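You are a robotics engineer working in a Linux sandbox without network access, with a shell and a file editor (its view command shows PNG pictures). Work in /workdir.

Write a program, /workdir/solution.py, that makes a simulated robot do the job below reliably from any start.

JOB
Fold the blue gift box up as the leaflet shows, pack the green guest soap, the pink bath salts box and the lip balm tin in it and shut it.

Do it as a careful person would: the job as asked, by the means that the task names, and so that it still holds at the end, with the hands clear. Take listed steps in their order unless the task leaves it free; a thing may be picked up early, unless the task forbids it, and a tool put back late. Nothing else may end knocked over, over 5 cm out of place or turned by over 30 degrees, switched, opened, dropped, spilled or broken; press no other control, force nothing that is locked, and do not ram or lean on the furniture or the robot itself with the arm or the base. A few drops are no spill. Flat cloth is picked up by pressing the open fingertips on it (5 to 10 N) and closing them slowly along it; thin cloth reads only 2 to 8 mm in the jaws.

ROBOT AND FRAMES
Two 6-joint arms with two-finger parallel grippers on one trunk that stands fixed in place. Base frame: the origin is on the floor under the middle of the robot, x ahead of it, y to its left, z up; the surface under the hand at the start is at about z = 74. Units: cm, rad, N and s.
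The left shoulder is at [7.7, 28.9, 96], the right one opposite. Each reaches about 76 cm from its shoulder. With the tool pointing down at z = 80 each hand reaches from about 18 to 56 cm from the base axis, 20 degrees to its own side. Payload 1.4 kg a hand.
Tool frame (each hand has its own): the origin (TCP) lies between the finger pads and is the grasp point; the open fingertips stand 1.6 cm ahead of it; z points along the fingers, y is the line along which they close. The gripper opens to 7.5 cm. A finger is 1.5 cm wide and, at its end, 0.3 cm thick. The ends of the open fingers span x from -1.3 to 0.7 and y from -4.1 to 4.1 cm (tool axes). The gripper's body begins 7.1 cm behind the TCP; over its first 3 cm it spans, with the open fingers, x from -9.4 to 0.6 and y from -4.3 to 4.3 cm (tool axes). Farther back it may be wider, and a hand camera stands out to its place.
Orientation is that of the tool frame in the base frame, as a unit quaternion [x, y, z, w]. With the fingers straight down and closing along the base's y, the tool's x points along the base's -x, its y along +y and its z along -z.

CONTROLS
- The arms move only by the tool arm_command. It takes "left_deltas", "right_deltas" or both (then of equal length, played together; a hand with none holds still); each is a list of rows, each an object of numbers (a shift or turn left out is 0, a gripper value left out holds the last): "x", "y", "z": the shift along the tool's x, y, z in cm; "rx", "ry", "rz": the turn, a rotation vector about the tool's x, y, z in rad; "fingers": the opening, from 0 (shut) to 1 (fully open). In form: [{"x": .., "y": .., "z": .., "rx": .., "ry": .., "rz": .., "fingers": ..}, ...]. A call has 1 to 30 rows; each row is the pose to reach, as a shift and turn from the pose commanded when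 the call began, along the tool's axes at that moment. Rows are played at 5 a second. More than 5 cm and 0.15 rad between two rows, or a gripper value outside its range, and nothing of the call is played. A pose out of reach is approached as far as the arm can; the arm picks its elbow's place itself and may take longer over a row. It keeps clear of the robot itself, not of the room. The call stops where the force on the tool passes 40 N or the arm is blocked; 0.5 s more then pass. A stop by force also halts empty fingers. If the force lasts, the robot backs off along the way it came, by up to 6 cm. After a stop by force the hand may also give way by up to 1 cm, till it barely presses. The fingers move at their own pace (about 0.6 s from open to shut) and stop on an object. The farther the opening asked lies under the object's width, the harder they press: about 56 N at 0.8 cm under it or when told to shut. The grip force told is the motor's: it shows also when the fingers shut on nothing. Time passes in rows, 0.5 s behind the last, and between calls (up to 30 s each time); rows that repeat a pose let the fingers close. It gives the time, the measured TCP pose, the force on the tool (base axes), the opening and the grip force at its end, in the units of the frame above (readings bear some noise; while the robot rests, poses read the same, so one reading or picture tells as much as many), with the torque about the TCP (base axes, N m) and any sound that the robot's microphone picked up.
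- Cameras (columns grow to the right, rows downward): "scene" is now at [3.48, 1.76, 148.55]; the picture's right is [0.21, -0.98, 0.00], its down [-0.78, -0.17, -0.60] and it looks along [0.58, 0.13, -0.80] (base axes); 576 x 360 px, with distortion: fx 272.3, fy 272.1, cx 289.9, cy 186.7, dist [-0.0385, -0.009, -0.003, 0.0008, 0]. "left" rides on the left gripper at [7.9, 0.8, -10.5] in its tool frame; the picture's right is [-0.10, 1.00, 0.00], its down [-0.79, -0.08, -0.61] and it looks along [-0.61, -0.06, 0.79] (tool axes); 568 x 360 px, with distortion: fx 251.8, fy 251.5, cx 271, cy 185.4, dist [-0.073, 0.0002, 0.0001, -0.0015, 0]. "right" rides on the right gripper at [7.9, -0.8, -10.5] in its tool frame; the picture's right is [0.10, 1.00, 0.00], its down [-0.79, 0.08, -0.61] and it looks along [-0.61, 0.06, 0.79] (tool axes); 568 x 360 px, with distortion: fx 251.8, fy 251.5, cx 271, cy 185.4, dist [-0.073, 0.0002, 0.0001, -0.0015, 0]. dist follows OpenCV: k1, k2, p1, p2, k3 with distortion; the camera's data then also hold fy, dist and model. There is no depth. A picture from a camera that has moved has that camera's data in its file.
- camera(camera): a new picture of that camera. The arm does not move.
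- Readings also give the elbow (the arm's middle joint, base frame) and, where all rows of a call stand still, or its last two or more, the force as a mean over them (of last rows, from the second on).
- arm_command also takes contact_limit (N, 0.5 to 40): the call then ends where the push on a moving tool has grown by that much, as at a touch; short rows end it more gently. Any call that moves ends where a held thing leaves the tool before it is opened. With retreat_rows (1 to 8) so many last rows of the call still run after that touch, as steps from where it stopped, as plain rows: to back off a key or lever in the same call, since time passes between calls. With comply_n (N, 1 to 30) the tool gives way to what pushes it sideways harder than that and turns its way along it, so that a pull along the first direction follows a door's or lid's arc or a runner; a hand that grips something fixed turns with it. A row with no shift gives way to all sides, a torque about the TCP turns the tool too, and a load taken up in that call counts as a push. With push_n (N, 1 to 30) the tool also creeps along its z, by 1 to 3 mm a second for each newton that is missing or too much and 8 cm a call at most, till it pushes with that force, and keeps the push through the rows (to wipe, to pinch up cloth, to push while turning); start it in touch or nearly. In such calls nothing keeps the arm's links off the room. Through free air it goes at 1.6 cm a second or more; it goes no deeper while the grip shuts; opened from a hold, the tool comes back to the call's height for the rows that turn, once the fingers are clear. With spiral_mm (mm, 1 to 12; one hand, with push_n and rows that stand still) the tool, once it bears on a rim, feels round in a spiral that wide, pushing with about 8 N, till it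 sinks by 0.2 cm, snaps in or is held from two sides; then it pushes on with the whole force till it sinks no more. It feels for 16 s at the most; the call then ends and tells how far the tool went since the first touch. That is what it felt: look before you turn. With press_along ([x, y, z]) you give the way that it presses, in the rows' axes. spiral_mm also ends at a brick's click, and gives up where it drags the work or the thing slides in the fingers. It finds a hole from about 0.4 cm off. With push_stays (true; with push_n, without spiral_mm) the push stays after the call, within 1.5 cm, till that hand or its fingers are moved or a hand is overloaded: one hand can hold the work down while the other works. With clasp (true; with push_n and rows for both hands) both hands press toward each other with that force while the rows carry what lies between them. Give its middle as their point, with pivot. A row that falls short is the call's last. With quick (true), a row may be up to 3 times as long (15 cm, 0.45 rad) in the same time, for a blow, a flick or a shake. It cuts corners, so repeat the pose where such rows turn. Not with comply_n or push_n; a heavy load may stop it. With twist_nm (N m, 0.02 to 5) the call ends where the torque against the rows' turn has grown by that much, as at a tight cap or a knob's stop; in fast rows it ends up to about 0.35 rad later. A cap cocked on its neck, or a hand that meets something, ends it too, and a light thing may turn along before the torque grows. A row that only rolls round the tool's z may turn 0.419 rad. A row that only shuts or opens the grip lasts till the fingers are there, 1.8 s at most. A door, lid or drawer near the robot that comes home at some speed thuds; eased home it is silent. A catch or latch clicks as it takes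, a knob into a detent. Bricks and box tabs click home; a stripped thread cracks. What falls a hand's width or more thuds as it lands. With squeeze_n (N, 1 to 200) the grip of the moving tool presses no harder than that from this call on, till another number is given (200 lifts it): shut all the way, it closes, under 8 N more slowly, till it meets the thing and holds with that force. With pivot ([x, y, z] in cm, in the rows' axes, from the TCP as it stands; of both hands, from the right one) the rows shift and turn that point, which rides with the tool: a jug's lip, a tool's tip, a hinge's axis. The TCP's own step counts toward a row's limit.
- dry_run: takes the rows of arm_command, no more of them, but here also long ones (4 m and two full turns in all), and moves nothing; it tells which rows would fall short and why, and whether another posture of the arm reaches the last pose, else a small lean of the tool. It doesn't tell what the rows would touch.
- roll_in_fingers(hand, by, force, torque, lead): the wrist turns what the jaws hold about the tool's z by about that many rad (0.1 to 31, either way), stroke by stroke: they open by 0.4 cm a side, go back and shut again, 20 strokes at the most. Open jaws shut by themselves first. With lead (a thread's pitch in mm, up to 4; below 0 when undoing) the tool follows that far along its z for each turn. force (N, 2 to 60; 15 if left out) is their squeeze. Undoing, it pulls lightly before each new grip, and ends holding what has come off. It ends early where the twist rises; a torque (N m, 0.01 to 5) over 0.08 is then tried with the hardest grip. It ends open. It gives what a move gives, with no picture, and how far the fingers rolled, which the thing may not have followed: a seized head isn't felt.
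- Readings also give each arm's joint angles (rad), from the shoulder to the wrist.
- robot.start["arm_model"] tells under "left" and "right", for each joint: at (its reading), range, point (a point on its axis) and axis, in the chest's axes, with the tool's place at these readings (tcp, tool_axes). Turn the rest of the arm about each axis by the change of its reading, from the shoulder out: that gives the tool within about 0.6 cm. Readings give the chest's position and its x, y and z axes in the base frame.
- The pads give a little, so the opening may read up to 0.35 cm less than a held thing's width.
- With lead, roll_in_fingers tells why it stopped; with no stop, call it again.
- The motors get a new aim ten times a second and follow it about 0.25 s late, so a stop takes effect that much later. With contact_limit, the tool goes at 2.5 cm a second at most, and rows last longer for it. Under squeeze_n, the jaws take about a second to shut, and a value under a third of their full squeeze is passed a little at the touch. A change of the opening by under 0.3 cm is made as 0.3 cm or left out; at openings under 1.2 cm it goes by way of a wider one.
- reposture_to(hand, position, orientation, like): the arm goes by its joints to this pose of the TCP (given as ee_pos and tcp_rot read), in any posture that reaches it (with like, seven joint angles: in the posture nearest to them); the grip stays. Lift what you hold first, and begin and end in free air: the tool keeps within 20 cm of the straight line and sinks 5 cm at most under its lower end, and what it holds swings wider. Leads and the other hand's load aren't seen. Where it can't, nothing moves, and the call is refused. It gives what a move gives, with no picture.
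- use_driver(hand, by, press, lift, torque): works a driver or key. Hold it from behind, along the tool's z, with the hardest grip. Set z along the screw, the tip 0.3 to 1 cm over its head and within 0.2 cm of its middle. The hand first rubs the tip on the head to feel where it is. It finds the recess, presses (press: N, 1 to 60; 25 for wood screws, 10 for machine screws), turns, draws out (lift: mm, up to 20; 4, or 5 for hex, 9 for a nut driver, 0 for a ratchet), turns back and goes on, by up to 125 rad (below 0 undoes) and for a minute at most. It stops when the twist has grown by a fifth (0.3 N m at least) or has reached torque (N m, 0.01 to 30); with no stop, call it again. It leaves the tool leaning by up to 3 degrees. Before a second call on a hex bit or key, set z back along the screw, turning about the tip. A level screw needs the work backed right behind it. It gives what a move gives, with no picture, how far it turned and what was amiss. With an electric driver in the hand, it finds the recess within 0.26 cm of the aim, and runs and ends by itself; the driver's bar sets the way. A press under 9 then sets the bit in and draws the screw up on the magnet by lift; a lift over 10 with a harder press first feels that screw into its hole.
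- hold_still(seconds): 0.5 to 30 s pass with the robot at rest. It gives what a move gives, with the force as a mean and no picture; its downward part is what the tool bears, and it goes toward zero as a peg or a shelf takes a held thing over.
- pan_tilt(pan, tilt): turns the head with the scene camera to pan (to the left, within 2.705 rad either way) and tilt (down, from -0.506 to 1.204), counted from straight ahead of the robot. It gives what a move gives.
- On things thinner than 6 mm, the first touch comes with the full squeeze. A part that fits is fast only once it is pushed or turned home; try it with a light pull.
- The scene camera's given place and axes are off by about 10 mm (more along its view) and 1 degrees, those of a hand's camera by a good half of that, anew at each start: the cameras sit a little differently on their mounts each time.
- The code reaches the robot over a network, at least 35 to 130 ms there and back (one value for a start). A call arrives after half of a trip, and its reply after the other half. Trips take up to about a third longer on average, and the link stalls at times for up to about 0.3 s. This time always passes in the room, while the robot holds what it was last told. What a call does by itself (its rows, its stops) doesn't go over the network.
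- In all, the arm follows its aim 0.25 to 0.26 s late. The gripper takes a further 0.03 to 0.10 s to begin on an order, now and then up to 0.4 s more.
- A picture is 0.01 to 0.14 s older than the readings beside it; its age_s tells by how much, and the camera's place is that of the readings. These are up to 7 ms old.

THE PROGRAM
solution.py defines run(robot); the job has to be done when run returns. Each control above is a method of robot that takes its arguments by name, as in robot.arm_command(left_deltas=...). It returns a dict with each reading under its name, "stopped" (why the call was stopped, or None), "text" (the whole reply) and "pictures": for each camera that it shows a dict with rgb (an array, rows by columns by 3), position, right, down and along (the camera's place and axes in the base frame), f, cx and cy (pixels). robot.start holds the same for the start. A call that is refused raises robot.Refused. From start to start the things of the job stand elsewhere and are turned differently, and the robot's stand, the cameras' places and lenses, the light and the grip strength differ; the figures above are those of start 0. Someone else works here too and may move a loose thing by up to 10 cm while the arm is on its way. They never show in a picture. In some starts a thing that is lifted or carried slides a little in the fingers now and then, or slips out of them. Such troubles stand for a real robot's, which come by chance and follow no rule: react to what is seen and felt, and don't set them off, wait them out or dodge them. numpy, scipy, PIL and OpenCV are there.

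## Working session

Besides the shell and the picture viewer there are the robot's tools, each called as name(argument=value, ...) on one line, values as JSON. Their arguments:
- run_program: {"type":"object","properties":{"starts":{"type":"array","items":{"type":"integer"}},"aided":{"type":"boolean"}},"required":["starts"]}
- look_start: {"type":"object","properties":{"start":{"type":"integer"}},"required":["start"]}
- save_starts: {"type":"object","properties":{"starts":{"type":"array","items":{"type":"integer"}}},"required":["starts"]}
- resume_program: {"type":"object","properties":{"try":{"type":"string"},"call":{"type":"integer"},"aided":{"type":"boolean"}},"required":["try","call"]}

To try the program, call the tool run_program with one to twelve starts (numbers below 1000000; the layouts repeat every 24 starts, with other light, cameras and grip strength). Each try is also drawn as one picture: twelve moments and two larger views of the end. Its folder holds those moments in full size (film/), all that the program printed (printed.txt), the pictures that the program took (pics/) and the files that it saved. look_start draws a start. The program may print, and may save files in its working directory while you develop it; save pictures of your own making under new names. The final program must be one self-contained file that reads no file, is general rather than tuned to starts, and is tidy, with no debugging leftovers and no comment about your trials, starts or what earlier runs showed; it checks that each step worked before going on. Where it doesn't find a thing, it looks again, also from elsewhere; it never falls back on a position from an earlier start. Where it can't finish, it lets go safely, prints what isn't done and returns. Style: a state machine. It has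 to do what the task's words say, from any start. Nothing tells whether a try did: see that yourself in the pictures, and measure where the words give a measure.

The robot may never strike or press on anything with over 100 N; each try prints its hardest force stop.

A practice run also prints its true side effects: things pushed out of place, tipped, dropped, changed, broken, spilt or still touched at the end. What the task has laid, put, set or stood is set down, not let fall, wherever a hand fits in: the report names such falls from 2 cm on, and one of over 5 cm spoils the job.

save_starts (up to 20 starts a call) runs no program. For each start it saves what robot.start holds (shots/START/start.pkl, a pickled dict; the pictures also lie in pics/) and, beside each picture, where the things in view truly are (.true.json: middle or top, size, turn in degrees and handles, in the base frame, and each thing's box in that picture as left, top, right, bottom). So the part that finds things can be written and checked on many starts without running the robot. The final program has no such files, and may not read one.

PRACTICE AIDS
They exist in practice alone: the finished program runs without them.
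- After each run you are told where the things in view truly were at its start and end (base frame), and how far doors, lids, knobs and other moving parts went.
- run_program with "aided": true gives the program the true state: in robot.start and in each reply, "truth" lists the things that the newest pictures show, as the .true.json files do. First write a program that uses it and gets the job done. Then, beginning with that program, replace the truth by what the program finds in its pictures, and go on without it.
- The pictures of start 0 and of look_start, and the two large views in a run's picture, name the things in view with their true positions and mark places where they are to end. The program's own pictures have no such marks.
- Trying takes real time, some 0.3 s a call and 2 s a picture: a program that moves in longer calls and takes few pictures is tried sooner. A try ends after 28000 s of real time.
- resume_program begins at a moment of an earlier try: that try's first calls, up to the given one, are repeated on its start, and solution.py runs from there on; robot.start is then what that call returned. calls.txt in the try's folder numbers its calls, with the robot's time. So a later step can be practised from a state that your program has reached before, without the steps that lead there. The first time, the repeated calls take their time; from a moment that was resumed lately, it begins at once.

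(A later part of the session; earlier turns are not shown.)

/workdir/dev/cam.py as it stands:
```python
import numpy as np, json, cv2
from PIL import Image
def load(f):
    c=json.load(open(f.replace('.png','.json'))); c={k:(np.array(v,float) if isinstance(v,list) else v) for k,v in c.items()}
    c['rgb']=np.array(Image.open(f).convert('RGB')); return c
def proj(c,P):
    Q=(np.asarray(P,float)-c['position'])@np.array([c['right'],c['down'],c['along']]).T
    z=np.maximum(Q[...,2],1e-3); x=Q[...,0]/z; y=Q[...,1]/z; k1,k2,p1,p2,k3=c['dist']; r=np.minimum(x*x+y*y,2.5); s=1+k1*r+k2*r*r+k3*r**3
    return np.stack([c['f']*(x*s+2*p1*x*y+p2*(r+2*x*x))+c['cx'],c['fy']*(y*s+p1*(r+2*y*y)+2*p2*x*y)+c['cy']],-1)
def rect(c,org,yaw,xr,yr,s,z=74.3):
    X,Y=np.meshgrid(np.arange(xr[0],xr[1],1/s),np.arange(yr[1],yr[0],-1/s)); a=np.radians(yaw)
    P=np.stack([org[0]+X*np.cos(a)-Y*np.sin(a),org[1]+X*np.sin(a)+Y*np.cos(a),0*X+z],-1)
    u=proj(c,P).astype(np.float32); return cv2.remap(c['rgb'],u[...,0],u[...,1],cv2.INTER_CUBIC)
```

```bash
cd /workdir; cat src/c_card.py src/d_sight.py src/e_route.py; cat dev/shim.py dev/runner.py
```

```text
# ---------------------------------------------------------------- the card

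CARD = 0.3
Panel = namedtuple('Panel', 'parent hinge axis outline')


def oblong(left, right, front, back):
    return [(left, front), (right, front), (right, back), (left, back)]


def whole(half):
    """The outline whose right half is given."""
    return half + [(-x, y) for x, y in half[::-1]]


def cut_blank():
    ear = [(9.5, 6.2), (14.6, 6.2), (15.0, 6.6), (15.0, 10.35), (12.6, 11.72), (9.5, 11.9)]
    wing = [(8.68, 12.45), (9.6, 12.6), (11.15, 13.5), (12.7, 15.2), (14.13, 17.3), (14.13, 21.1), (8.68, 23.0)]
    panels = {'floor': Panel(None, None, None, oblong(-9.83, 9.83, -5.9, 5.9)),
              'front': Panel('floor', (0, -5.9), -EX, oblong(-9.5, 9.5, -12.17, -5.9)),
              'back': Panel('floor', (0, 5.9), EX, oblong(-9.5, 9.5, 5.9, 12.19)),
              'lid': Panel('back', (0, 12.19), EX, oblong(-8.68, 8.68, 12.19, 23.68)),
              'tuck': Panel('lid', (0, 23.68), EX, whole([(8.3, 23.68), (8.25, 27.3), (7.9, 28.4), (7.1, 29.15), (6.1, 29.42)]))}
    for side, name in HAND.items():
        for part, parent, hinge, outline in (
                ('front ear', 'front', 9.5, [(x, -y) for x, y in ear]),
                ('back ear', 'back', 9.5, ear),
                ('outer wall', 'floor', 9.83, oblong(9.83, 16.13, -6, 6)),
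                ('wall top', name + ' outer wall', 16.13, oblong(16.13, 16.79, -5.6, 5.6)),
                ('inner wall', name + ' wall top', 16.79, [(16.79, -5.6), (22.9, -5.3), (22.9, 5.3), (16.79, 5.6)]),
                ('wing', 'lid', 8.68, wing)):
            panels[f'{name} {part}'] = Panel(parent, (side * hinge, 0), -side * EY, [(side * x, y) for x, y in outline])
    return panels


PANELS = cut_blank()


def rim(outline, spacing=.5):
    """Points round a panel's upper and lower edge, and the edge's direction at each."""
    points, ways = [], []
    for a, b in zip(np.array(outline), np.roll(outline, -1, 0)):
        count = int(np.linalg.norm(b - a) / spacing) + 1
        for part in (np.arange(count) + .5) / count:
            points += [(*(a + part * (b - a)), z) for z in (0, CARD)]
            ways += 2 * [(*(b - a) / np.linalg.norm(b - a), 0)]
    return np.array(points), np.array(ways)


RIMS = {name: rim(panel.outline) for name, panel in PANELS.items()}


class Box:
    """Where the card lies and how far (degrees) its creases are folded."""

    def __init__(self, x, y, yaw, folds=()):
        self.x, self.y, self.yaw, self.folds = x, y, yaw, dict(folds)

    @property
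    def origin(self):
        return vec(self.x, self.y, TABLE)

    @property
    def axes(self):
        return turn(EZ, self.yaw)

    def point(self, x, y, z=0.0):
        return self.origin + self.axes @ vec(x, y, z)

    def holds(self, place):
        """Whether this place on the table is within the floor."""
        return bool(np.all(np.abs((place - self.origin[:2]) @ self.axes[:2, :2]) < (9, 5.9)))

    def folded(self, folds):
        return Box(self.x, self.y, self.yaw, {**self.folds, **folds})

    def panels(self):
        """Each panel's rotation and shift from the flat blank's own frame into the base frame."""
        placed = {None: (self.axes, self.origin)}
        for name, panel in PANELS.items():
            spin, shift = placed[panel.parent]
            if self.folds.get(name):
                fold, hinge = turn(panel.axis, self.folds[name]), vec(*panel.hinge, CARD / 2)
                spin, shift = spin @ fold, shift + spin @ (hinge - fold @ hinge)
            placed[name] = spin, shift
        return {name: placed[name] for name in PANELS}

    def rims(self, ahead=0.0):
        """Each panel's rim points in the base frame, moved along their edge by `ahead`."""
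        return [(RIMS[name][0] + ahead * RIMS[name][1]) @ spin.T + shift for name, (spin, shift) in self.panels().items()]

    def rim(self, ahead=0.0):
        return np.concatenate(self.rims(ahead))


# ---------------------------------------------------------------- sight

# Colours as log(green / red) and log(blue / green), less those of the lit table.
TONES = {'wood': (0, 0), 'shade': (-.11, -.08), 'grey': (.12, .2), 'card': (.35, .47),
         'soap': (.25, -.1), 'salts': (-.2, .25), 'tin': (.03, -.45)}
GIFT_SIZE = {'tin': (3.4, 3.4), 'soap': (7.2, 5.0), 'salts': (8.2, 5.0)}  # of the coloured patch seen from above
GRID_STEP, GRID_CORNER = .2, vec(14, -54)
GRID = np.stack(np.meshgrid(np.arange(GRID_CORNER[0], 80, GRID_STEP), np.arange(GRID_CORNER[1], 48, GRID_STEP)), -1)
Gift = namedtuple('Gift', 'place heading')


class View:
    """A picture, its camera and its colours."""

    def __init__(self, picture, correction=np.zeros(6)):
        self.given = np.array(picture['position'], float), np.array([picture[k] for k in ('right', 'down', 'along')], float).T
        self.pose = nudged(*self.given, correction)
        self.focal, self.centre = vec(picture['f'], picture['fy']), vec(picture['cx'], picture['cy'])
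        self.dist = np.array(picture['dist'], float)
        rgb = cv2.GaussianBlur(np.asarray(picture['rgb'], np.float32), (0, 0), .6) + 5
        colour = np.dstack([np.diff(np.log(rgb)), rgb.sum(2)])
        table = self.from_above(colour, 0)[::5, 100::5].reshape(-1, 3)
        table = table[(table[:, 0] + table[:, 1] < -.22) & (table[:, 2] > 350)]
        wood = np.median(table, 0) if len(table) > 50 else np.float32([-.15, -.25, 480])
        self.tone, self.light = colour[..., :2] - wood[:2], colour[..., 2] / wood[2]
        self.blue = self.tone.sum(2) / sum(TONES['card'])  # 0 on lit wood, 1 on lit card
        self.bare = self.blue - .2 * self.light + .03  # below 0 on wood, lit or in shade
        _, patch, stats, _ = cv2.connectedComponentsWithStats((self.bare < 0).astype(np.uint8))
        self.bare[(patch > 0) & (stats[patch, cv2.CC_STAT_AREA] < 900)] = 0  # gifts in the box are no wood

    def hide_fingers(self):
        """Leaves out the part of a hand camera's picture that its own shut fingers fill."""
        rows, columns = np.indices(self.blue.shape)
        fingers = np.abs(columns - self.centre[0]) < .85 * (rows - self.centre[1] + 50)
        self.blue[fingers] = self.bare[fingers] = np.nan

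    def pixels(self, points, pose=None):
        place, axes = pose or self.pose
        local = (points - place) @ axes
        x, y = np.moveaxis(local[..., :2] / np.maximum(local[..., 2:], 1), -1, 0)
        k1, k2, p1, p2, k3 = self.dist
        r = np.minimum(x * x + y * y, 2.5)
        gain = 1 + r * (k1 + r * (k2 + r * k3))
        bent = x * gain + 2 * p1 * x * y + p2 * (r + 2 * x * x), y * gain + 2 * p2 * x * y + p1 * (r + 2 * y * y)
        return np.stack(bent, -1) * self.focal + self.centre

    @staticmethod
    def at(image, pixels):
        """The image's values at these pixels (rows by columns by 2); NaN outside the picture."""
        return cv2.remap(image, pixels.astype(np.float32), None, cv2.INTER_LINEAR, borderValue=(np.nan,) * 3)

    def from_above(self, image, height):
        """The image laid on GRID at this height over the table."""
        return self.at(image, self.pixels(np.dstack([GRID, np.full(GRID.shape[:2], TABLE + height)])))

    def coloured(self, name, height):
        """The cells of GRID that show this colour."""
        apart = np.linalg.norm(self.from_above(self.tone, height)[:, :, None] - np.float32(list(TONES.values())), axis=3)
        return (apart.argmin(2) == list(TONES).index(name)) & np.isfinite(apart[..., 0])

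    def paint(self, box, zoom=1):
        """The mask of the pixels that the card would cover."""
        mask = np.zeros(np.multiply(self.blue.shape, zoom), np.uint8)
        for name, (spin, shift) in box.panels().items():
            corners = np.array([(*corner, z) for corner in PANELS[name].outline for z in (0, CARD)])
            points = self.pixels(np.vstack([corners, RIMS[name][0]]) @ spin.T + shift)
            hull = cv2.convexHull(np.round(16 * np.clip((points + .5) * zoom - .5, -2e4, 2e4)).astype(np.int32))
            cv2.fillConvexPoly(mask, hull, 1, shift=4)
        return mask

    def evidence(self):
        """1 where the picture shows card, -1 where it shows wood, else 0."""
        return (self.blue > .62).astype(np.float32) - (self.bare < 0)

    def edges(self, box, reach):
        """For rim points on the card's outline: their index, the nearest pixel within reach where card meets bare
        wood, and the outline's outward normal there."""
        points = self.pixels(box.rim())
        along = self.pixels(box.rim(.05)) - points
        normals = along[:, ::-1] * (1, -1) / (np.linalg.norm(along, axis=1, keepdims=True) + 1e-9)
        probes = points[:, None] + vec(-2, -.4, .4, 2)[:, None] * normals[:, None]
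        free = self.at(self.paint(box, 4).astype(np.float32), (probes + .5) * 4 - .5) < .5
        behind, before = free[:, :2].all(1), free[:, 2:].all(1)
        normals *= np.where(before, 1, -1)[:, None]
        steps = np.arange(-reach - 3, reach + 3.6, .5)
        line = points[:, None] + steps[:, None] * normals[:, None]
        profile = self.at(self.blue, line)
        inner, outer = profile[:, :-13], profile[:, 12:-1]
        here, beyond = profile[:, 6:-7] - (inner + outer) / 2, profile[:, 7:-6] - (inner + outer) / 2
        crossing = (here >= 0) & (beyond < 0) & (inner > .55) & (self.at(self.bare, line)[:, 12:-1] < 0)
        offset = np.where(crossing, steps[6:-7] + .5 * here / np.maximum(here - beyond, 1e-6), np.inf)
        offset = offset[np.arange(len(points)), np.abs(offset).argmin(1)]
        index = np.flatnonzero((behind != before) & np.isfinite(offset))
        return index, points[index] + offset[index, None] * normals[index], normals[index]

    def fit(self, scene, spread, reaches):
        """Finds the change, of about this spread, for which scene(change) gives the box and the camera's pose that
        suit the picture's edges best. Gives it with the number of edge points that then lie on the outline."""
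        change, hits = np.zeros(len(spread)), 0
        for reach in reaches:
            box, self.pose = scene(change)
            index, found, normals = self.edges(box, reach)

            def misses(trial):
                moved, pose = scene(trial)
                apart = ((self.pixels(moved.rim()[index], pose) - found) * normals).sum(1)
                return np.r_[apart / max(.5, reach / 5), np.repeat(trial / spread / 3, 20)]

            result = least_squares(misses, change, loss='cauchy', x_scale=spread, ftol=1e-3, max_nfev=12)
            change, hits = result.x, int((np.abs(result.fun[:len(index)]) < 2).sum())
        self.pose = scene(change)[1]
        return change, hits

    def fit_camera(self, box, reaches):
        """Puts the camera where it must have been to see the box so."""
        start = self.pose
        return self.fit(lambda change: (box, nudged(*start, change)), np.full(6, 3.0), reaches)[1]

    def fit_box(self, box, reaches=(6, 3, 2)):
        """The box nearby, with its creases about as given, that suits the picture."""
        names, pose = list(box.folds), self.pose

        def scene(change):
            return Box(*vec(box.x, box.y, box.yaw) + change[:3], zip(names, list(box.folds.values()) + change[3:])), pose

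        change, hits = self.fit(scene, vec(3, 3, 8, *[4] * len(names)), reaches)
        return scene(change)[0], hits

    def clash(self, box):
        """The share of the pixels under the box that show bare wood."""
        return float((self.bare[self.paint(box) > 0] < 0).mean())

    def find_camera(self, box):
        """Puts a hand's camera where it must have been to see the box so; tells whether that is sure."""
        scores = cv2.matchTemplate(np.pad(self.evidence(), 60), self.paint(box).astype(np.float32), cv2.TM_CCORR)
        across, down = np.degrees((vec(*cv2.minMaxLoc(scores)[3]) - 60) / self.focal)
        self.pose = nudged(*self.pose, vec(0, 0, 0, down, -across, 0))
        return self.fit_camera(box, (20, 10, 5, 2)) > 70 and self.clash(box) < .03

    def search_box(self, box, turns):
        """Tries the box all over the picture with these changes of its yaw and gives the best."""
        evidence, best = self.evidence(), (-np.inf, box)
        middle = self.pixels(box.origin)
        stretch = np.array([self.pixels(box.origin + way) - middle for way in (EX, EY)]).T
        for change in turns:
            mask = self.paint(Box(box.x, box.y, box.yaw + change, box.folds))
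            left, top, width, height = cv2.boundingRect(mask)
            scores = cv2.matchTemplate(evidence, mask[top:top + height, left:left + width].astype(np.float32), cv2.TM_CCORR)
            _, score, _, corner = cv2.minMaxLoc(scores)
            if score > best[0]:
                shift = np.linalg.solve(stretch, vec(*corner) - (left, top))
                best = score, Box(box.x + shift[0], box.y + shift[1], wrap(box.yaw + change), box.folds)
        return best[1]

    def find_box(self, guess, turns):
        """The box near the guess or else anywhere in the picture, or None."""
        box, hits = self.fit_box(guess)
        if hits < 70 or self.clash(box) > .04:
            found, count = self.fit_box(self.search_box(self.search_box(guess, turns), range(-4, 5, 2)))
            if count >= max(70, hits + 20) and self.clash(found) < .05:
                box, hits = found, count
            elif hits < 40:
                box = guess
        note('seen', hits, self.clash(box), box)
        return box if self.clash(box) < .12 and self.evidence()[self.paint(box) > 0].mean() > .05 else None

    def folds_of(self, box, choices):
        """Which of these angles, {crease: angles}, suit the picture best; in doubt, those nearest to the box's own."""
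        evidence = self.evidence()

        def score(folds):
            doubt = sum(abs(angle - box.folds.get(name, 0)) for name, angle in folds.items())
            return evidence[self.paint(box.folded(folds)) > 0].sum() - .25 * doubt

        return max((dict(zip(choices, angles)) for angles in product(*choices.values())), key=score)

    def gift(self, name):
        """Where this gift lies and the heading of its length, or None."""
        mask = self.coloured(name, 2.3 if name == 'tin' else 1.6).astype(np.uint8)
        mask = cv2.morphologyEx(cv2.morphologyEx(mask, cv2.MORPH_CLOSE, np.ones((5, 5))), cv2.MORPH_OPEN, np.ones((3, 3)))
        best = 3.0, None
        for contour in cv2.findContours(mask, cv2.RETR_EXTERNAL, cv2.CHAIN_APPROX_SIMPLE)[0]:
            middle, sides, heading = cv2.minAreaRect(contour)
            misfit = np.abs(GRID_STEP * np.sort(sides)[::-1] - GIFT_SIZE[name]).sum()
            if misfit < best[0]:
                best = misfit, Gift(GRID_CORNER + GRID_STEP * vec(*middle), heading + 90 * (sides[0] < sides[1]))
        return best[1]

    def table_edge(self):
        """The x of the table's front edge."""
        top = (np.abs(self.from_above(self.blue, 0)) < .16) & (self.from_above(self.light, 0) > .8)
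        top |= self.from_above(self.blue, 0) > .62
        share = top[(GRID[:, 0, 1] > -22) & (GRID[:, 0, 1] < 26)].mean(0)
        return GRID[0, np.argmax(np.convolve(share, np.ones(15) / 15, 'same') > .5), 0]

    def room(self, edge):
        """For each cell of GRID, how far it is from the tray with the gifts and from the things at the back."""
        light, blue = self.from_above(self.light, .8), self.from_above(self.blue, .8)
        gifts = np.any([self.coloured(name, .8) for name in GIFT_SIZE], axis=0)
        back = GRID[..., 0] > edge + 51
        mask = (((light < .8) & (blue < .15)) | gifts) & (GRID[..., 0] > edge + .5) & ~back
        mask = cv2.morphologyEx(mask.astype(np.uint8), cv2.MORPH_CLOSE, np.ones((5, 5)))
        taken = back.astype(np.uint8)
        for contour in cv2.findContours(cv2.morphologyEx(mask, cv2.MORPH_OPEN, np.ones((7, 7))), cv2.RETR_EXTERNAL,
                                        cv2.CHAIN_APPROX_SIMPLE)[0]:
            patch = cv2.drawContours(np.zeros_like(taken), [contour], 0, 1, cv2.FILLED)
            if gifts[patch > 0].sum() > 100:
                taken |= patch
        return GRID_STEP * (cv2.distanceTransform(1 - taken, cv2.DIST_L2, 5) - cv2.distanceTransform(taken, cv2.DIST_L2, 5))


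def calibrate(sightings):
    """Finds the joints' zero errors from where the hands' cameras truly were, as told by the flat blank.

    A sighting is (hand, joint readings, the camera's given pose in the tool frame, its pose in the box's frame).
    Gives each hand's zero errors and camera correction, and where the blank lies."""
    usual = vec(.8, .6, 1.2, 2.5, 1.5, 1.8, .35, .35, 1, .45, .25, .2)

    def unpack(values):
        return {'left': values[:12], 'right': values[12:24]}, Box(*values[24:])

    def misses(values):
        errors, box = unpack(values)
        rows = [own / usual for own in errors.values()]
        for hand, joints, mount, seen in sightings:
            place, axes = arm_shape(hand, joints + np.radians(errors[hand][:6]))[:2]
            place, axes = nudged(place + axes @ mount[0], axes @ mount[1], errors[hand][6:])
            rows += [(place - box.point(*seen[0])) / .12, np.degrees(spin_between(axes, box.axes @ seen[1])) / .24]
        return np.concatenate(rows)

    result = least_squares(misses, np.r_[np.zeros(24), 40, 12, -90], loss='soft_l1', f_scale=1.5, ftol=1e-5)
    note('calibration', np.abs(result.fun[24:]).reshape(-1, 6).max(1).round(1))
    errors, box = unpack(result.x)
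    return {hand: np.radians(own[:6]) for hand, own in errors.items()}, {hand: own[6:] for hand, own in errors.items()}, box


# ---------------------------------------------------------------- where to work

SQUARE = -90.0  # the yaw of a box whose front faces the robot
BLANK_MIDDLE = vec(0, 6, 0)
BLANK_RIM = Box(0, 0, 0).rim()[::4, :2]


def room_at(room, box, points):
    """The least room at these points of the box's frame."""
    cells = (points @ box.axes[:2, :2].T + (box.x, box.y) - GRID_CORNER) / GRID_STEP
    columns, rows = np.clip(np.round(cells).astype(int), 0, np.array(room.shape[::-1]) - 1).T
    return room[rows, columns].min()


def footprint_of(box):
    """The points, in its own frame, that the card covers, and those that the right fingers need beside it."""
    points = Box(0, 0, 0, box.folds).rim()[::4, :2]
    return np.vstack([points, points[(np.abs(points[:, 1]) < 1.5) | (np.abs(points[:, 1] - 8.4) < 1.5)] + (2.1, 0)])


def best_station(room, footprint, nearest, wish):
    """The free place, no nearer than x = nearest, that is handiest for both arms."""
    places = [Box(x, y, SQUARE) for x in np.arange(nearest, nearest + 8) for y in np.arange(7, 26, .5)]
    return min(places, key=lambda box: np.hypot(box.x - wish[0], box.y - wish[1]) + 20 * max(0, 1.2 - room_at(room, box, footprint)))


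def blank_at(middle, yaw):
    return Box(*(middle - (turn(EZ, yaw) @ BLANK_MIDDLE)[:2]), yaw)


def next_stroke(room, edge, box, station):
    """The shift of the blank's middle and its turn that come next on a free way to the station, or None if it is there."""
    here, there = box.point(*BLANK_MIDDLE)[:2], station.point(*BLANK_MIDDLE)[:2]
    spin = wrap(station.yaw - box.yaw)
    if np.hypot(box.x - station.x, box.y - station.y) < 1.1 and abs(spin) < 2.5:
        return None

    def squeeze(start, end, yaw, by):
        count = int(max(np.linalg.norm(end - start), abs(by) / 3)) + 1
        return sum(max(0, min(1.5, spare) - room_at(room, blank_at(start + part * (end - start), yaw + part * by), BLANK_RIM))
                   for part in np.arange(1, count + 1) / count)

    def cost(spot):
        length = np.linalg.norm(spot - here) + np.linalg.norm(there - spot) + .1 * np.linalg.norm(there - spot)
        return length + 5 * (squeeze(here, spot, box.yaw, 0) + squeeze(spot, spot, box.yaw, spin) + squeeze(spot, there, station.yaw, 0))

    spare = room_at(room, station, BLANK_RIM) - .5
    shift = there - here
    if squeeze(here, there, box.yaw, spin) > 1 and abs(spin) > 6:
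        shift = min([here] + [vec(x, y) for x in np.arange(edge + 14, 52, 2.5) for y in np.arange(8, 32, 2)], key=cost) - here
        spin *= np.linalg.norm(shift) < 2.5
    part = min(1, 10 / (np.linalg.norm(shift) + 1e-6), 36 / (abs(spin) + 1e-6))
    return part * shift, part * spin


def press_spot(poses, side, edge):
    """The point of the blank, well inside its rim and over the table in all these poses, for this side's hand."""
    spots = np.concatenate([np.stack(np.meshgrid(np.arange(-x, x + .1), np.arange(near, far + .1)), -1).reshape(-1, 2)
                            for x, near, far in ((20, -3, 3), (12, -9, 9), (6, 9, 26), (11, 17, 20))])
    tracks = np.array([spots @ pose.axes[:2, :2].T + (pose.x, pose.y) for pose in poses])
    middle = poses[len(poses) // 2].point(*BLANK_MIDDLE)[:2]
    apart = np.linalg.norm(tracks[len(poses) // 2] - middle - (-1, -15 * side), axis=1)
    return spots[np.argmin(apart + 100 * (tracks[..., 0].min(0) < edge + 3.5))]


# ---- development only
import pickle as _pk
np.set_printoptions(precision=2, suppress=True, linewidth=200)
_D = dict(calls=0, log=[], arms=None, marks={})
def _short(n):
    n=n.replace('blue gift box ','').replace('right ','R').replace('left ','L')
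    for a,b in(('front ear','fe'),('back ear','be'),('outer wall','out'),('wall top','top'),('inner wall','in'),('lid wing','wing'),('front wall','front'),('back wall','back'),('tuck flap','tuck')): n=n.replace(a,b)
    return n
def _angles(r): return {_short(t['name']):t['now'] for t in r.get('truth',[]) if 'now' in t}
def _boxerr(b,r):
    t=[t for t in r.get('truth',[]) if t['name']=='blue gift box']
    if not t: return '(%.1f %.1f %.1f)'%(b.x,b.y,b.yaw)
    return 'err(%.1f %.1f %.1f)'%(b.x-t[0]['centre'][0],b.y-t[0]['centre'][1],wrap(b.yaw-t[0]['yaw']))
def _fmt(x,r):
    if isinstance(x,dict): return ' '.join(k+':'+str(_fmt(v,r)) for k,v in x.items())
    if isinstance(x,Gift):
        t=[t for t in r.get('truth',[]) if any(k in t['name'] for k in GIFT_WIDTH) and 'goal' not in t['name']]
        if not t: return '(%.1f %.1f %.0f)'%(*x.place,x.heading)
        t=min(t,key=lambda t:np.linalg.norm(x.place-t['centre'][:2])); return 'err(%.1f %.1f %.0f)'%(*(x.place-t['centre'][:2]),(x.heading-t['yaw']+90)%180-90)
    return round(float(x),2) if isinstance(x,(float,np.floating)) else _boxerr(x,r) if isinstance(x,Box) else x
def _gifts(r):
    T=r.get('truth',[]); b=[t for t in T if t['name']=='blue gift box']
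    if not b: return ''
    b=b[0]; out=[]
    for t in T:
        n=[k for k in GIFT_WIDTH if k in t['name'] and 'goal' not in t['name']]
        if n:
            p=turn(EZ,-b['yaw'])@(vec(*t['centre'])-vec(*b['centre'][:2],74))
            if abs(p[0])<12: out.append('%s(%.1f %.1f %.1f y%.0f t%.0f)'%(n[0],*p,(t['yaw']-b['yaw'])%180-90,t['tilt']))
    return ' '.join(out)
def note(*a):
    if a[0]=='put': a=(*a,_gifts(_D['last']))
    r=_D.get('last',{}); now=_angles(r); old=_D.setdefault('seen',{})
    ch={k:round(v) for k,v in now.items() if abs(v-old.get(k,0))>2}; old.update({k:now[k] for k in ch})
    b=[(*t['centre'][:2],t['yaw'],t['tilt']) for t in r.get('truth',[]) if t['name']=='blue gift box']
    mv='' if not b or np.abs(np.subtract(b[0],_D.get('b',(0,0,0,0)))/(1,1,4,4)).max()<.45 else b[0]; _D['b']=mv or _D.get('b',(0,0,0,0))
    _out(_D['calls'],*[_fmt(x,r) for x in a],' '.join(f'{k}={v}' for k,v in ch.items()),mv)
class Spy:
    def __init__(s,r): s._r=r; s.start=r.start; s.Refused=r.Refused; _D['last']=r.start; s._keys=set(r.start)
    def __getattr__(s,n):
        def f(**k):
            r=getattr(s._r,n)(**k); _D['calls']+=1; _D['last']=r
            for key in r:
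                if key not in s._keys and 'mean force' not in key and 'joints allow' not in key and key not in('truth','taken','stops so far') and not key.startswith('stopped in'): _loud(_D['calls'],'  !!',key[:40],str(r[key])[:110])
            if r.get('stopped'): _loud(_D['calls'],'  STOP',r['stopped'][:200])
            _D['log'].append((_D['calls'],n,{h:tuple(a) for h,a in _D['arms'].aim.items()} if _D['arms'] else None,{k:v for k,v in r.items() if k not in('pictures','text')}))
            return r
        return f
def _save(): _pk.dump((_D['log'],_D['marks']),open('log.pkl','wb'))
def true_box(r):
    t=[t for t in r['truth'] if t['name']=='blue gift box'][0]
    return vec(t['centre'][0],t['centre'][1],TABLE),turn(EZ,t['yaw'])
_LINES=[]
def _out(*a):
    _LINES.append(' '.join(map(str,a)))
    if not QUIET: print(*a)
def _loud(*a): _LINES.append(' '.join(map(str,a))); print(*a) if 'heard' not in _LINES[-1] or not QUIET else 0


class _End(Exception): pass
def _wrap(name, step):
    def f(job, *a):
        if name == LAST: raise _End
        state = {k: v for k, v in vars(job).items() if k not in ('robot', 'arms', 'box')}; state['box'] = dict(vars(job.box)); A = job.arms
        if state['room'] is not None: state['room'] = np.clip(state['room'], -2, 3).round(1)
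        if state['carried']: state['carried'] = (*state['carried'][:2], tuple(state['carried'][2]))
        key = name; n = 1
        while key in _D['marks']: n += 1; key = f'{name}{n}'
        _D['marks'][key] = _zl.compress(_pk.dumps((name, _D['calls'], ({h: tuple(a) for h, a in A.aim.items()}, dict(A.sent), dict(A.lead), dict(A.zero), {k: v for k, v in A.last.items() if k[:4] in ('left', 'righ')}), state)))
        _out('##', key, 'call', _D['calls'])
        try: return step(job, *a)
        except Failed as e:
            _LINES.append(f"{_D['calls']} FAILED {key}: {e}"); _D['fails'] = _D.get('fails', 0) + 1
            if _D['fails'] > MAXFAIL: print(key, e); job.view(); note('end'); raise _End
            raise
    return f
for _n, _s in STATES.items(): STATES[_n] = _s._replace(step=_wrap(_n, _s.step))
_run, _work = run, work_through
def work_through(job, name):
    _D['arms'] = job.arms
    if RESUME:
        name, _D['calls'], aims, state = _pk.loads(_zl.decompress(RESUME))
        A = job.arms; A.aim = {h: Aim(*a) for h, a in aims[0].items()}; A.sent, A.lead, A.zero = aims[1:4]; A.last = {**aims[4], **job.robot.start}
        vars(job.box).update(state.pop('box')); vars(job).update(state); name = FIRST or name
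        if job.carried and len(job.carried) > 2: job.carried = (*job.carried[:2], Aim(*job.carried[2]))
        elif name != 'put the gift in': job.carried = None
    return _work(job, name)
def run(robot):
    try: _run(Spy(robot))
    except _End: pass
    finally:
        _save(); open('notes.txt', 'w').write('\n'.join(_LINES) + '\n')
```

```bash
cd /workdir; grep -n -A14 "## right outer wall call" runs/078_start60/notes.txt | cut -c1-200; echo; grep -h "swept" runs/078_start*/notes.txt | cut -c1-110; echo; grep -h -A1 "outer up" runs/078_start*/notes.txt | cut -c1-130
```

```text
87:## right outer wall call 216
88-219 hook pinched 0.21 Rin=0 Rtop=96 
89-220 outer up Rout=21 
90-227 swept 104.71 7.16 Rbe=75 Rwing=-5 Rin=3 Rout=6 
91-228 creased Rtop=82 Rout=0 
92-## lock the right side call 228
93-231 wall [7.44 0.2  7.09]  
94-232 press 23 [ 9.6  -0.08  4.93] 5.56 Rwing=1 Rout=4 
95-233 press 12 [11.21  0.07  3.92] 4.94 Rbe=58 Rin=0 Rwing=4 Rtop=71 
96-234 press 0 [12.65  0.33  3.39] 4.06 Rbe=72 (38.1, 13.3, -92.0, 0)
97-235 press 0 [12.    1.16  2.62] 3.07  
98-236 pinch 0.23 [9.3  0.43 2.28] 0 Rfe=89 Rbe=89 
99-238 light 0.31 0  
100-240 pinch 0.23 [9.39 0.03 2.27] 0  
101-242 light 0.31 0  

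92 swept 155.2 4.1 Lbe=157 
123 swept 147.02 4.83 front=145 Lfe=-25 Rfe=-25 
150 swept 165.84 3.93 Lin=10 Ltop=157 Lfe=102 
173 swept 156.27 4.01 Rbe=156 
200 swept 164.75 4.28 Rin=12 Rtop=152 Rfe=99 
256 swept 86.88 5.12 Rtop=83 Rout=90 Rbe=91 Rfe=91 
294 swept 87.92 4.67 Ltop=84 Rout=90 Lout=90 Lfe=90 Lin=1 Lbe=90 
65 swept 158.05 4.21 Lbe=156 
97 swept 147.9 4.58 front=144 Lfe=-22 Rfe=-22 (39.5, 20.3, -95.0, 0)
124 swept 166.81 3.7 Lin=11 Ltop=157 Lfe=102 
149 swept 165.17 2.98 Rbe=169 
178 swept 168.05 3.14 Rin=13 Rtop=157 Rfe=103 
234 swept 85.84 4.69 Rout=90 Rbe=91 Rfe=95 Rin=4 
271 swept 86.98 4.87 Ltop=83 Lout=90 Lfe=90 Lin=2 
68 swept 152.69 4.21 Lbe=153 
99 swept 146.86 4.91 front=145 Lfe=-23 Rfe=-23 Lout=0 
126 swept 161.8 3.97 Lin=8 Ltop=154 Lfe=96 
149 swept 155.31 4.19 Rbe=156 
176 swept 165.81 4.03 Rin=10 Rtop=155 Rfe=101 
222 swept 86.29 5.08 Rtop=84 Rout=90 Rin=2 Rfe=91 Rwing=-4 
259 swept 86.62 5.11 Ltop=85 Lout=90 Lfe=90 Lin=-1 
69 swept 157.73 4.13 Lbe=158 
100 swept 146.62 4.39 front=146 Lfe=-26 Rout=0 Rfe=-26 
127 swept 166.5 3.76 Lin=10 Ltop=157 Lfe=101 
150 swept 157.55 3.97 Rbe=157 
177 swept 166.16 4.02 Rin=10 Rtop=154 Rfe=99 
233 swept 84.68 4.88 Rtop=84 Rout=90 Rbe=91 Rin=1 Rfe=90 Rwing=-4 
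280 swept 88.1 4.51 Ltop=83 Lout=90 Lfe=90 Lin=2 
96 swept 152.54 3.92 Lbe=154 
127 swept 145.8 4.76 front=145 Lfe=-23 Rout=0 Rfe=-23 
154 swept 161.71 4.13 Lin=10 Ltop=152 Lfe=97 
177 swept 153.75 4.0 Rbe=155 
204 swept 163.89 4.35 Rin=11 Rtop=153 Rfe=99 
250 swept 88.42 5.13 Rtop=82 Rout=90 Rin=2 Rfe=91 
288 swept 87.87 4.76 Ltop=84 Lout=90 Lfe=90 Lin=0 
62 swept 156.47 4.26 Lbe=160 
93 swept 145.72 4.74 front=147 Lfe=-28 Rfe=-28 Lout=0 
120 swept 166.17 3.94 Lin=12 Ltop=157 Lfe=103 
143 swept 150.91 4.46 Rbe=151 
171 swept 160.48 4.72 Rin=10 Rtop=149 Rfe=93 
227 swept 104.71 7.16 Rbe=75 Rwing=-5 Rin=3 Rout=6 
290 swept 88.14 5.64 Rtop=78 Rout=90 Rin=1 Rfe=90 
357 swept 85.91 4.45 Ltop=78 Lout=90 Lfe=90 Lbe=90 Lin=1 
81 swept 159.8 3.88 Lbe=167 
112 swept 143.46 3.8 front=143 Rout=0 Lfe=-17 Rfe=-17 (39.8, 20.6, -95.0, 0)
139 swept 163.4 3.54 Lin=13 Ltop=157 Lfe=103 
162 swept 154.25 3.85  
196 swept 156.93 3.78 Rbe=46 
223 swept 156.46 3.83  
250 swept 154.9 4.01  
103 swept 154.01 4.3 Lbe=155 
134 swept 146.27 4.68 front=146 Lfe=-26 Rfe=-26 
161 swept 164.73 4.21 Lin=10 Ltop=154 Lfe=99 
184 swept 155.89 4.29 Rbe=156 
211 swept 166.24 4.41 Rin=10 Rtop=156 Rfe=101 
257 swept 88.51 4.99 Rtop=85 Rout=90 Rin=1 Rfe=91 
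296 swept 88.25 4.29 Rin=98 Ltop=84 Rtop=83 Lout=90 Lfe=90 Lin=1 Lbe=90 

249 outer up Rin=2 Rtop=89 Rout=27 Rbe=77 
256 swept 86.88 5.12 Rtop=83 Rout=90 Rbe=91 Rfe=91 
--
287 outer up Lin=-2 Ltop=78 Lout=41 
294 swept 87.92 4.67 Ltop=84 Rout=90 Lout=90 Lfe=90 Lin=1 Lbe=90 
--
227 outer up Rin=2 Rtop=81 Rout=36 
234 swept 85.84 4.69 Rout=90 Rbe=91 Rfe=95 Rin=4 
--
264 outer up Lin=-2 Ltop=77 Lout=42 
271 swept 86.98 4.87 Ltop=83 Lout=90 Lfe=90 Lin=2 
--
215 outer up Rin=-1 Rtop=78 Rout=40 (37.9, 10.4, -93.0, 1)
222 swept 86.29 5.08 Rtop=84 Rout=90 Rin=2 Rfe=91 Rwing=-4 
--
252 outer up Lin=-3 Ltop=80 Lout=40 
259 swept 86.62 5.11 Ltop=85 Lout=90 Lfe=90 Lin=-1 
--
226 outer up Rin=-1 Rtop=78 Rout=40 Rbe=82 
233 swept 84.68 4.88 Rtop=84 Rout=90 Rbe=91 Rin=1 Rfe=90 Rwing=-4 
--
273 outer up Lin=-1 Rin=96 Rtop=84 Ltop=79 Lfe=81 Lout=40 
280 swept 88.1 4.51 Ltop=83 Lout=90 Lfe=90 Lin=2 
--
243 outer up Rin=-1 Rtop=75 Rout=42 
250 swept 88.42 5.13 Rtop=82 Rout=90 Rin=2 Rfe=91 
--
281 outer up Lin=-2 Ltop=77 Lout=42 
288 swept 87.87 4.76 Ltop=84 Lout=90 Lfe=90 Lin=0 
--
220 outer up Rout=21 
227 swept 104.71 7.16 Rbe=75 Rwing=-5 Rin=3 Rout=6 
--
283 outer up Rin=-2 Rtop=72 Rout=45 
290 swept 88.14 5.64 Rtop=78 Rout=90 Rin=1 Rfe=90 
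--
322 outer up Lin=-2 Ltop=81 Lout=41 
327   STOP stopped in row 7 (left hand): the force on the tool passed its limit at 40 N (the readings are from after the stop); th
--
350 outer up Lin=-3 Ltop=61 Lout=59 Lfe=86 
357 swept 85.91 4.45 Ltop=78 Lout=90 Lfe=90 Lbe=90 Lin=1 
--
250 outer up Rin=-2 Rtop=80 Rout=38 
257 swept 88.51 4.99 Rtop=85 Rout=90 Rin=1 Rfe=91 
--
289 outer up Lin=-1 Ltop=82 Lout=37 
296 swept 88.25 4.29 Rin=98 Ltop=84 Rtop=83 Lout=90 Lfe=90 Lin=1 Lbe=90 
```

```bash
cd /workdir; cat dev/st.py; cat dev/sh.py; grep -n -A30 "## right back ear call" runs/078_start64/notes.txt | cut -c1-200
```

```text
"""st.py RUN:S a b : hand poses in the true box frame per call"""
exec(open('/workdir/dev/L.py').read())
n,_,s=sys.argv[1].partition(':'); L=runlog(rundir(n,s or None)); b=None
def att(R):
    z=R[:,2]; return 'z(%.2f %.2f %.2f) cam%.0f'%(*z,bearing(R[:,0]))
for c,e in L.items():
    r=e[3]
    if any(t['name']=='blue gift box' for t in r.get('truth',[])) and (b is None or c<=int(sys.argv[2])): b=tbox(r)
    if int(sys.argv[2])<=c<=int(sys.argv[3]) and 'left_ee_pos' in r:
        out=[]
        for h in sys.argv[4:] or ('left','right'):
            a=e[2][h]; out+=[h[0],b.axes.T@(r[h+'_ee_pos']-b.origin),'aim',b.axes.T@(a[0]-b.origin),att(b.axes.T@a[1]),'F',(b.axes.T@r[h+'_wrist_force']).round(0),r[h+'_finger_gap'],'q',np.delete(r[h+'_joint angles'],2)]
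        t=[t for t in r['truth'] if t['name']=='blue gift box']
        print(c,*out,(t[0]['centre'],t[0]['yaw']) if t else '')
"""sh.py RUN:S a b : finger tips in the true box frame (calibrated), forces, lid and tuck"""
exec(open('/workdir/dev/L.py').read())
import zlib
n,_,s=sys.argv[1].partition(':'); d=rundir(n,s or None); L=runlog(d); M=pickle.load(open(d+'/log.pkl','rb'))[1]
zero=pickle.loads(zlib.decompress(list(M.values())[-1]))[2][3]; keys=(sys.argv[4] if len(sys.argv)>4 else 'lid,tuck,back,front').split(','); F={}
for c,e in L.items():
    r=e[3]; t=[t for t in r.get('truth',[]) if t['name']=='blue gift box']
    if t: b=tbox(r); F.update(b.folds); tilt=t[0]['tilt']
    if int(sys.argv[2])<=c<=int(sys.argv[3]) and 'left_ee_pos' in r:
        out=[]
        for h in ('left','right'):
            p,R=arm_shape(h,joints_for(h,np.array(r[h+'_ee_pos']),Rotation.from_quat(r[h+'_tcp_rot']).as_matrix())+zero[h])[:2]; g=r[h+'_finger_gap']
            out+=[h[0],(b.axes.T@(p+R@fingertip(R,g,1 if h=='right' else 0)-b.origin)).round(1),'F',(b.axes.T@r[h+'_wrist_force']).round(0),g]
        print(c,*out,(b.x,b.y,b.yaw,tilt),*[round(F.get(k,0)) for k in keys])
63:## right back ear call 143
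64-149 holding left [-5.13  1.88  0.05] Lbe=87 
65-150 seen 239 0.01 err(-1.3 0.7 2.7)  
66-155 edge 0 -0.21 [-0.33 -0.06] -1.5  
67-156 carried -0.56 82.81 -0.05 Rbe=5 
68-162 swept 154.25 3.85  
69-166 seen 216 0.0 err(-1.3 0.6 2.3)  
70-166 fold right back ear 8  
71-166 FAILED right back ear: the right back ear has not stayed up
72-179 seen 326 0.0 err(-1.3 0.6 2.3)  
73-179 recovered err(-1.3 0.6 2.3) right back ear:4  
74-## right back ear2 call 179
75-183 holding left [-5.07  1.69  0.04]  
76-184 seen 236 0.0 err(-1.3 0.6 2.3)  
77-189 edge 0 -0.17 [-0.64  0.02] -1.99 Rbe=10 
78-190 carried -0.98 72.17 0.03 Rbe=79 (39.9, 20.7, -93.0, 0)
79-196 swept 156.93 3.78 Rbe=46 
80-200 seen 216 0.01 err(-1.3 0.7 2.0)  
81-200 fold right back ear 52  
82-200 FAILED right back ear2: the right back ear has not stayed up
83-213 seen 318 0.0 err(-1.3 0.6 2.0)  
84-213 recovered err(-1.3 0.6 2.0) right back ear:48  
85-## right back ear3 call 213
86-217 holding left [-5.09  1.68  0.05]  
87-218 seen 231 0.0 err(-1.3 0.7 2.1)  
88-223 swept 156.46 3.83  
89-227 seen 216 0.01 err(-1.2 0.7 2.1)  
90-227 fold right back ear 52  
91-227 FAILED right back ear3: the right back ear has not stayed up
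92-240 seen 322 0.0 err(-1.2 0.6 2.1)  
93-240 recovered err(-1.2 0.6 2.1) right back ear:48  
```

```bash
cd /workdir; python3 dev/sh.py 78:60 214 228 Rout,Rtop,Rin,Rbe,Rfe,back,front | cut -c1-200; echo; python3 dev/st.py 78:60 217 222 right | cut -c1-220; echo;  python3 dev/sh.py 78:49 245 251 Rout,Rtop,Rin,Rbe,Rfe,back,front | cut -c1-200; echo;  python3 dev/sh.py 78:55 239 245 Rout,Rtop,Rin,Rbe,Rfe,back,front | cut -c1-200; sed -n 1,30p dev/L.py
```

```text
214 l [-10.    2.9   2.3] F [-1. -4. 21.] 0.21 r [ 4.4 -2.5 10.9] F [ 1. -1. -1.] 0.0 (37.7, 12.8, -92.0, 0) 0 0 0 0 0 87 87
215 l [-10.    2.9   2.3] F [-1. -3. 21.] 0.21 r [21.7  1.  13.6] F [-2.  1.  0.] 0.0 (37.7, 12.8, -92.0, 0) 0 0 0 0 0 87 87
217 l [-10.    3.    2.3] F [ 0. -3. 20.] 0.21 r [13.1 -0.2 11.3] F [ 2. -1. -0.] 4.99 (37.7, 12.8, -92.0, 0) 0 0 0 0 0 87 87
218 l [-10.    3.    2.3] F [ 1. -4. 19.] 0.21 r [13.  -0.2  3.2] F [ 0. -0.  1.] 4.99 (37.7, 12.8, -92.0, 0) 0 0 0 0 0 87 87
219 l [-10.    3.    2.3] F [ 0. -3. 20.] 0.21 r [15.7 -0.2  3.4] F [ 0. -0.  2.] 0.21 (37.7, 12.8, -92.0, 0) 0 0 0 0 0 87 87
220 l [-10.    2.9   2.3] F [ 0. -3. 23.] 0.23 r [13.7 -0.2  5.8] F [ 8. -3. -5.] 0.21 (37.6, 12.9, -93.0, 1) 0 0 0 0 0 87 87
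221 l [-10.    2.9   2.3] F [ 0. -4. 20.] 0.21 r [14.8 -0.   5.4] F [ 1.  1. -1.] 0.21 (37.6, 12.9, -93.0, 0) 0 0 0 0 0 87 87
222 l [-10.    2.9   2.3] F [-0. -3. 19.] 0.21 r [11.1  0.5 11.6] F [-2.  1.  0.] 5.02 (37.6, 12.9, -93.0, 0) 0 0 0 0 0 87 87
223 l [-9.9  2.9  2.3] F [-1. -3. 19.] 0.21 r [17.6  0.4 12.7] F [-0.  2. -0.] 0.0 (37.6, 12.9, -93.0, 0) 0 0 0 0 0 87 87
224 l [-10.    2.9   2.3] F [ 1. -3. 19.] 0.21 r [17.4  0.4  3.5] F [-1. -0.  0.] 0.0 (37.6, 12.9, -93.0, 0) 0 0 0 0 0 87 87
225 l [-10.    2.9   2.3] F [ 1. -2. 19.] 0.21 r [16.3  0.5  0.2] F [ 3. -1.  0.] 0.0 (37.6, 12.9, -93.0, 0) 0 0 0 0 0 87 87
226 l [-9.9  3.   2.3] F [ 1. -2. 19.] 0.21 r [8. 1. 7.] F [ 4. -2.  1.] 0.0 (37.6, 13.0, -93.0, 0) 0 0 0 0 0 87 87
227 l [-9.9  3.   2.3] F [ 0. -3. 20.] 0.21 r [7.9 1.  7.1] F [ 1. -1.  1.] 0.0 (37.6, 13.0, -93.0, 0) 0 0 0 0 0 87 87
228 l [-9.9  2.8  2.3] F [-0. -3. 19.] 0.21 r [13.2  0.7  4.1] F [ 0. -0.  2.] 0.0 (37.6, 13.0, -94.0, 0) 0 0 0 0 0 87 87

217 r [15.17 -0.09 13.79] aim [15.46 -0.36 12.75] z(0.09 0.38 -0.92) cam-87 F [ 2. -1. -0.] 4.99 q [0.8  0.53 1.56 0.85 1.94 0.82] ([37.7, 12.8, 74.1], -92.0)
218 r [14.96 -0.01  5.62] aim [15.46 -0.36  4.75] z(0.09 0.38 -0.92) cam-87 F [ 0. -0.  1.] 4.99 q [0.8  0.66 1.7  0.58 1.94 0.83] ([37.7, 12.8, 74.1], -92.0)
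219 r [15.3  -0.04  5.57] aim [15.46 -0.36  4.75] z(0.09 0.38 -0.92) cam-87 F [ 0. -0.  2.] 0.21 q [0.8  0.66 1.7  0.58 1.95 0.82] ([37.7, 12.8, 74.2], -92.0)
220 r [12.57 -0.42  7.95] aim [ 9.57 -0.18  8.03] z(0.31 0.39 -0.87) cam-82 F [ 8. -3. -5.] 0.21 q [0.93 1.01 1.03 1.26 2.18 0.95] ([37.6, 12.9, 74.3], -93.0)
221 r [14.   -0.28  7.63] aim [12.92 -0.03  7.08] z(0.18 0.39 -0.90) cam-85 F [ 1.  1. -1.] 0.21 q [0.86 0.76 1.45 0.87 2.05 0.87] ([37.6, 12.9, 74.2], -93.0)
222 r [12.86  0.25 14.29] aim [13.   -0.09 13.07] z(0.18 0.39 -0.90) cam-85 F [-2.  1.  0.] 5.02 q [0.86 0.66 1.34 1.01 2.02 0.87] ([37.6, 12.9, 74.1], -93.0)

246 l [-10.5   2.    2.3] F [ 1. -2. 17.] 0.23 r [13.  -1.3 10.7] F [-1. -0. -0.] 4.99 (38.5, 9.9, -90.0, 0) 0 0 0 0 0 87 86
247 l [-10.5   2.    2.3] F [ 1. -1. 18.] 0.23 r [13.  -1.6  2.7] F [ 1. -1.  0.] 4.99 (38.5, 9.9, -90.0, 0) 0 0 0 0 0 87 86
248 l [-10.5   2.    2.3] F [ 0. -2. 18.] 0.23 r [15.6 -1.5  2.9] F [1. 0. 1.] 0.2 (38.5, 9.9, -90.0, 0) 0 0 0 0 0 87 86
249 l [-10.5   1.8   2.3] F [ 1. -1. 21.] 0.23 r [13.6 -1.5  5.8] F [ 6. -3. -4.] 0.2 (38.5, 10.0, -91.0, 0) 0 0 0 0 0 87 86
250 l [-10.5   1.9   2.3] F [-0. -3. 19.] 0.23 r [14.7 -1.4  5.2] F [-0. -0. -1.] 0.2 (38.5, 10.0, -91.0, 0) 0 0 0 0 0 87 86
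251 l [-10.5   1.9   2.3] F [ 0. -2. 19.] 0.23 r [11.1 -0.6 11.1] F [ 1. -1. -0.] 4.99 (38.5, 10.0, -91.0, 0) 0 0 0 0 0 87 86

240 l [-9.8  3.1  2.4] F [ 1. -3. 20.] 0.2 r [13.9 -0.6 10.8] F [ 1. -1. -0.] 5.0 (38.7, 10.9, -90.0, 0) 0 0 0 0 0 87 86
241 l [-9.8  3.1  2.4] F [-0. -4. 20.] 0.2 r [13.9 -0.7  2.9] F [ 0. -0.  1.] 5.0 (38.7, 10.9, -90.0, 0) 0 0 0 0 0 87 86
242 l [-9.8  3.1  2.4] F [-0. -3. 20.] 0.2 r [16.2 -0.9  3. ] F [ 0. -0.  0.] 0.2 (38.7, 10.9, -90.0, 0) 0 0 0 0 0 87 86
243 l [-9.8  3.2  2.4] F [ 1. -3. 19.] 0.2 r [13.3 -0.8  6.7] F [ 6. -3.  1.] 0.2 (38.7, 10.9, -90.0, 0) 0 0 0 0 0 87 86
244 l [-9.8  3.2  2.5] F [-1. -5. 20.] 0.2 r [15.1 -0.8  5.3] F [1. 0. 0.] 0.2 (38.7, 10.9, -90.0, 0) 0 0 0 0 0 87 86
245 l [-9.8  3.2  2.5] F [ 0. -5. 19.] 0.2 r [11.9  0.1 11.1] F [ 0. -1. -0.] 5.0 (38.7, 10.9, -90.0, 0) 0 0 0 0 0 87 86
import glob,pickle,json,sys,time
def note(*a): pass
for _f in sorted(glob.glob('/workdir/src/[a-w]*.py')): exec(compile(open(_f).read(),_f,'exec'))
sys.path.insert(0,'/workdir/dev')
from cam import load
from PIL import Image
np.set_printoptions(precision=2, suppress=True, linewidth=200)
def rundir(n,s=None): return sorted(glob.glob(f'/workdir/runs/{int(n):03d}_start{"*" if s is None else s}'))[0]
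def runlog(d): return {e[0]:e for e in pickle.load(open(d+'/log.pkl','rb'))[0]}
def tbox(r):
    T={t['name']:t for t in r['truth']}; t=T['blue gift box']
    f={}
    for n,x in T.items():
        if 'now' in x: f[n.replace('blue gift box ','').replace('front wall','front').replace('back wall','back').replace('tuck flap','tuck').replace('lid wing','wing')]=x['now']
    return Box(*t['centre'][:2],t['yaw'],f)
def shot(i,cam='scene'):
    f=glob.glob(f'/workdir/shots/{i}/pics/*{cam}.png')[0]; t=json.load(open(f.replace('.png','.true.json'))); return load(f),{'truth':t if isinstance(t,list) else t.get('things',t)}
def pics(d):
    cams=[e for e in runlog(d).values() if e[1]=='camera']; fs=[f for f in sorted(glob.glob(d+'/pics/*.png')) if '/000_' not in f]
    return list(zip(fs[::-1],cams[::-1]))[::-1]
```

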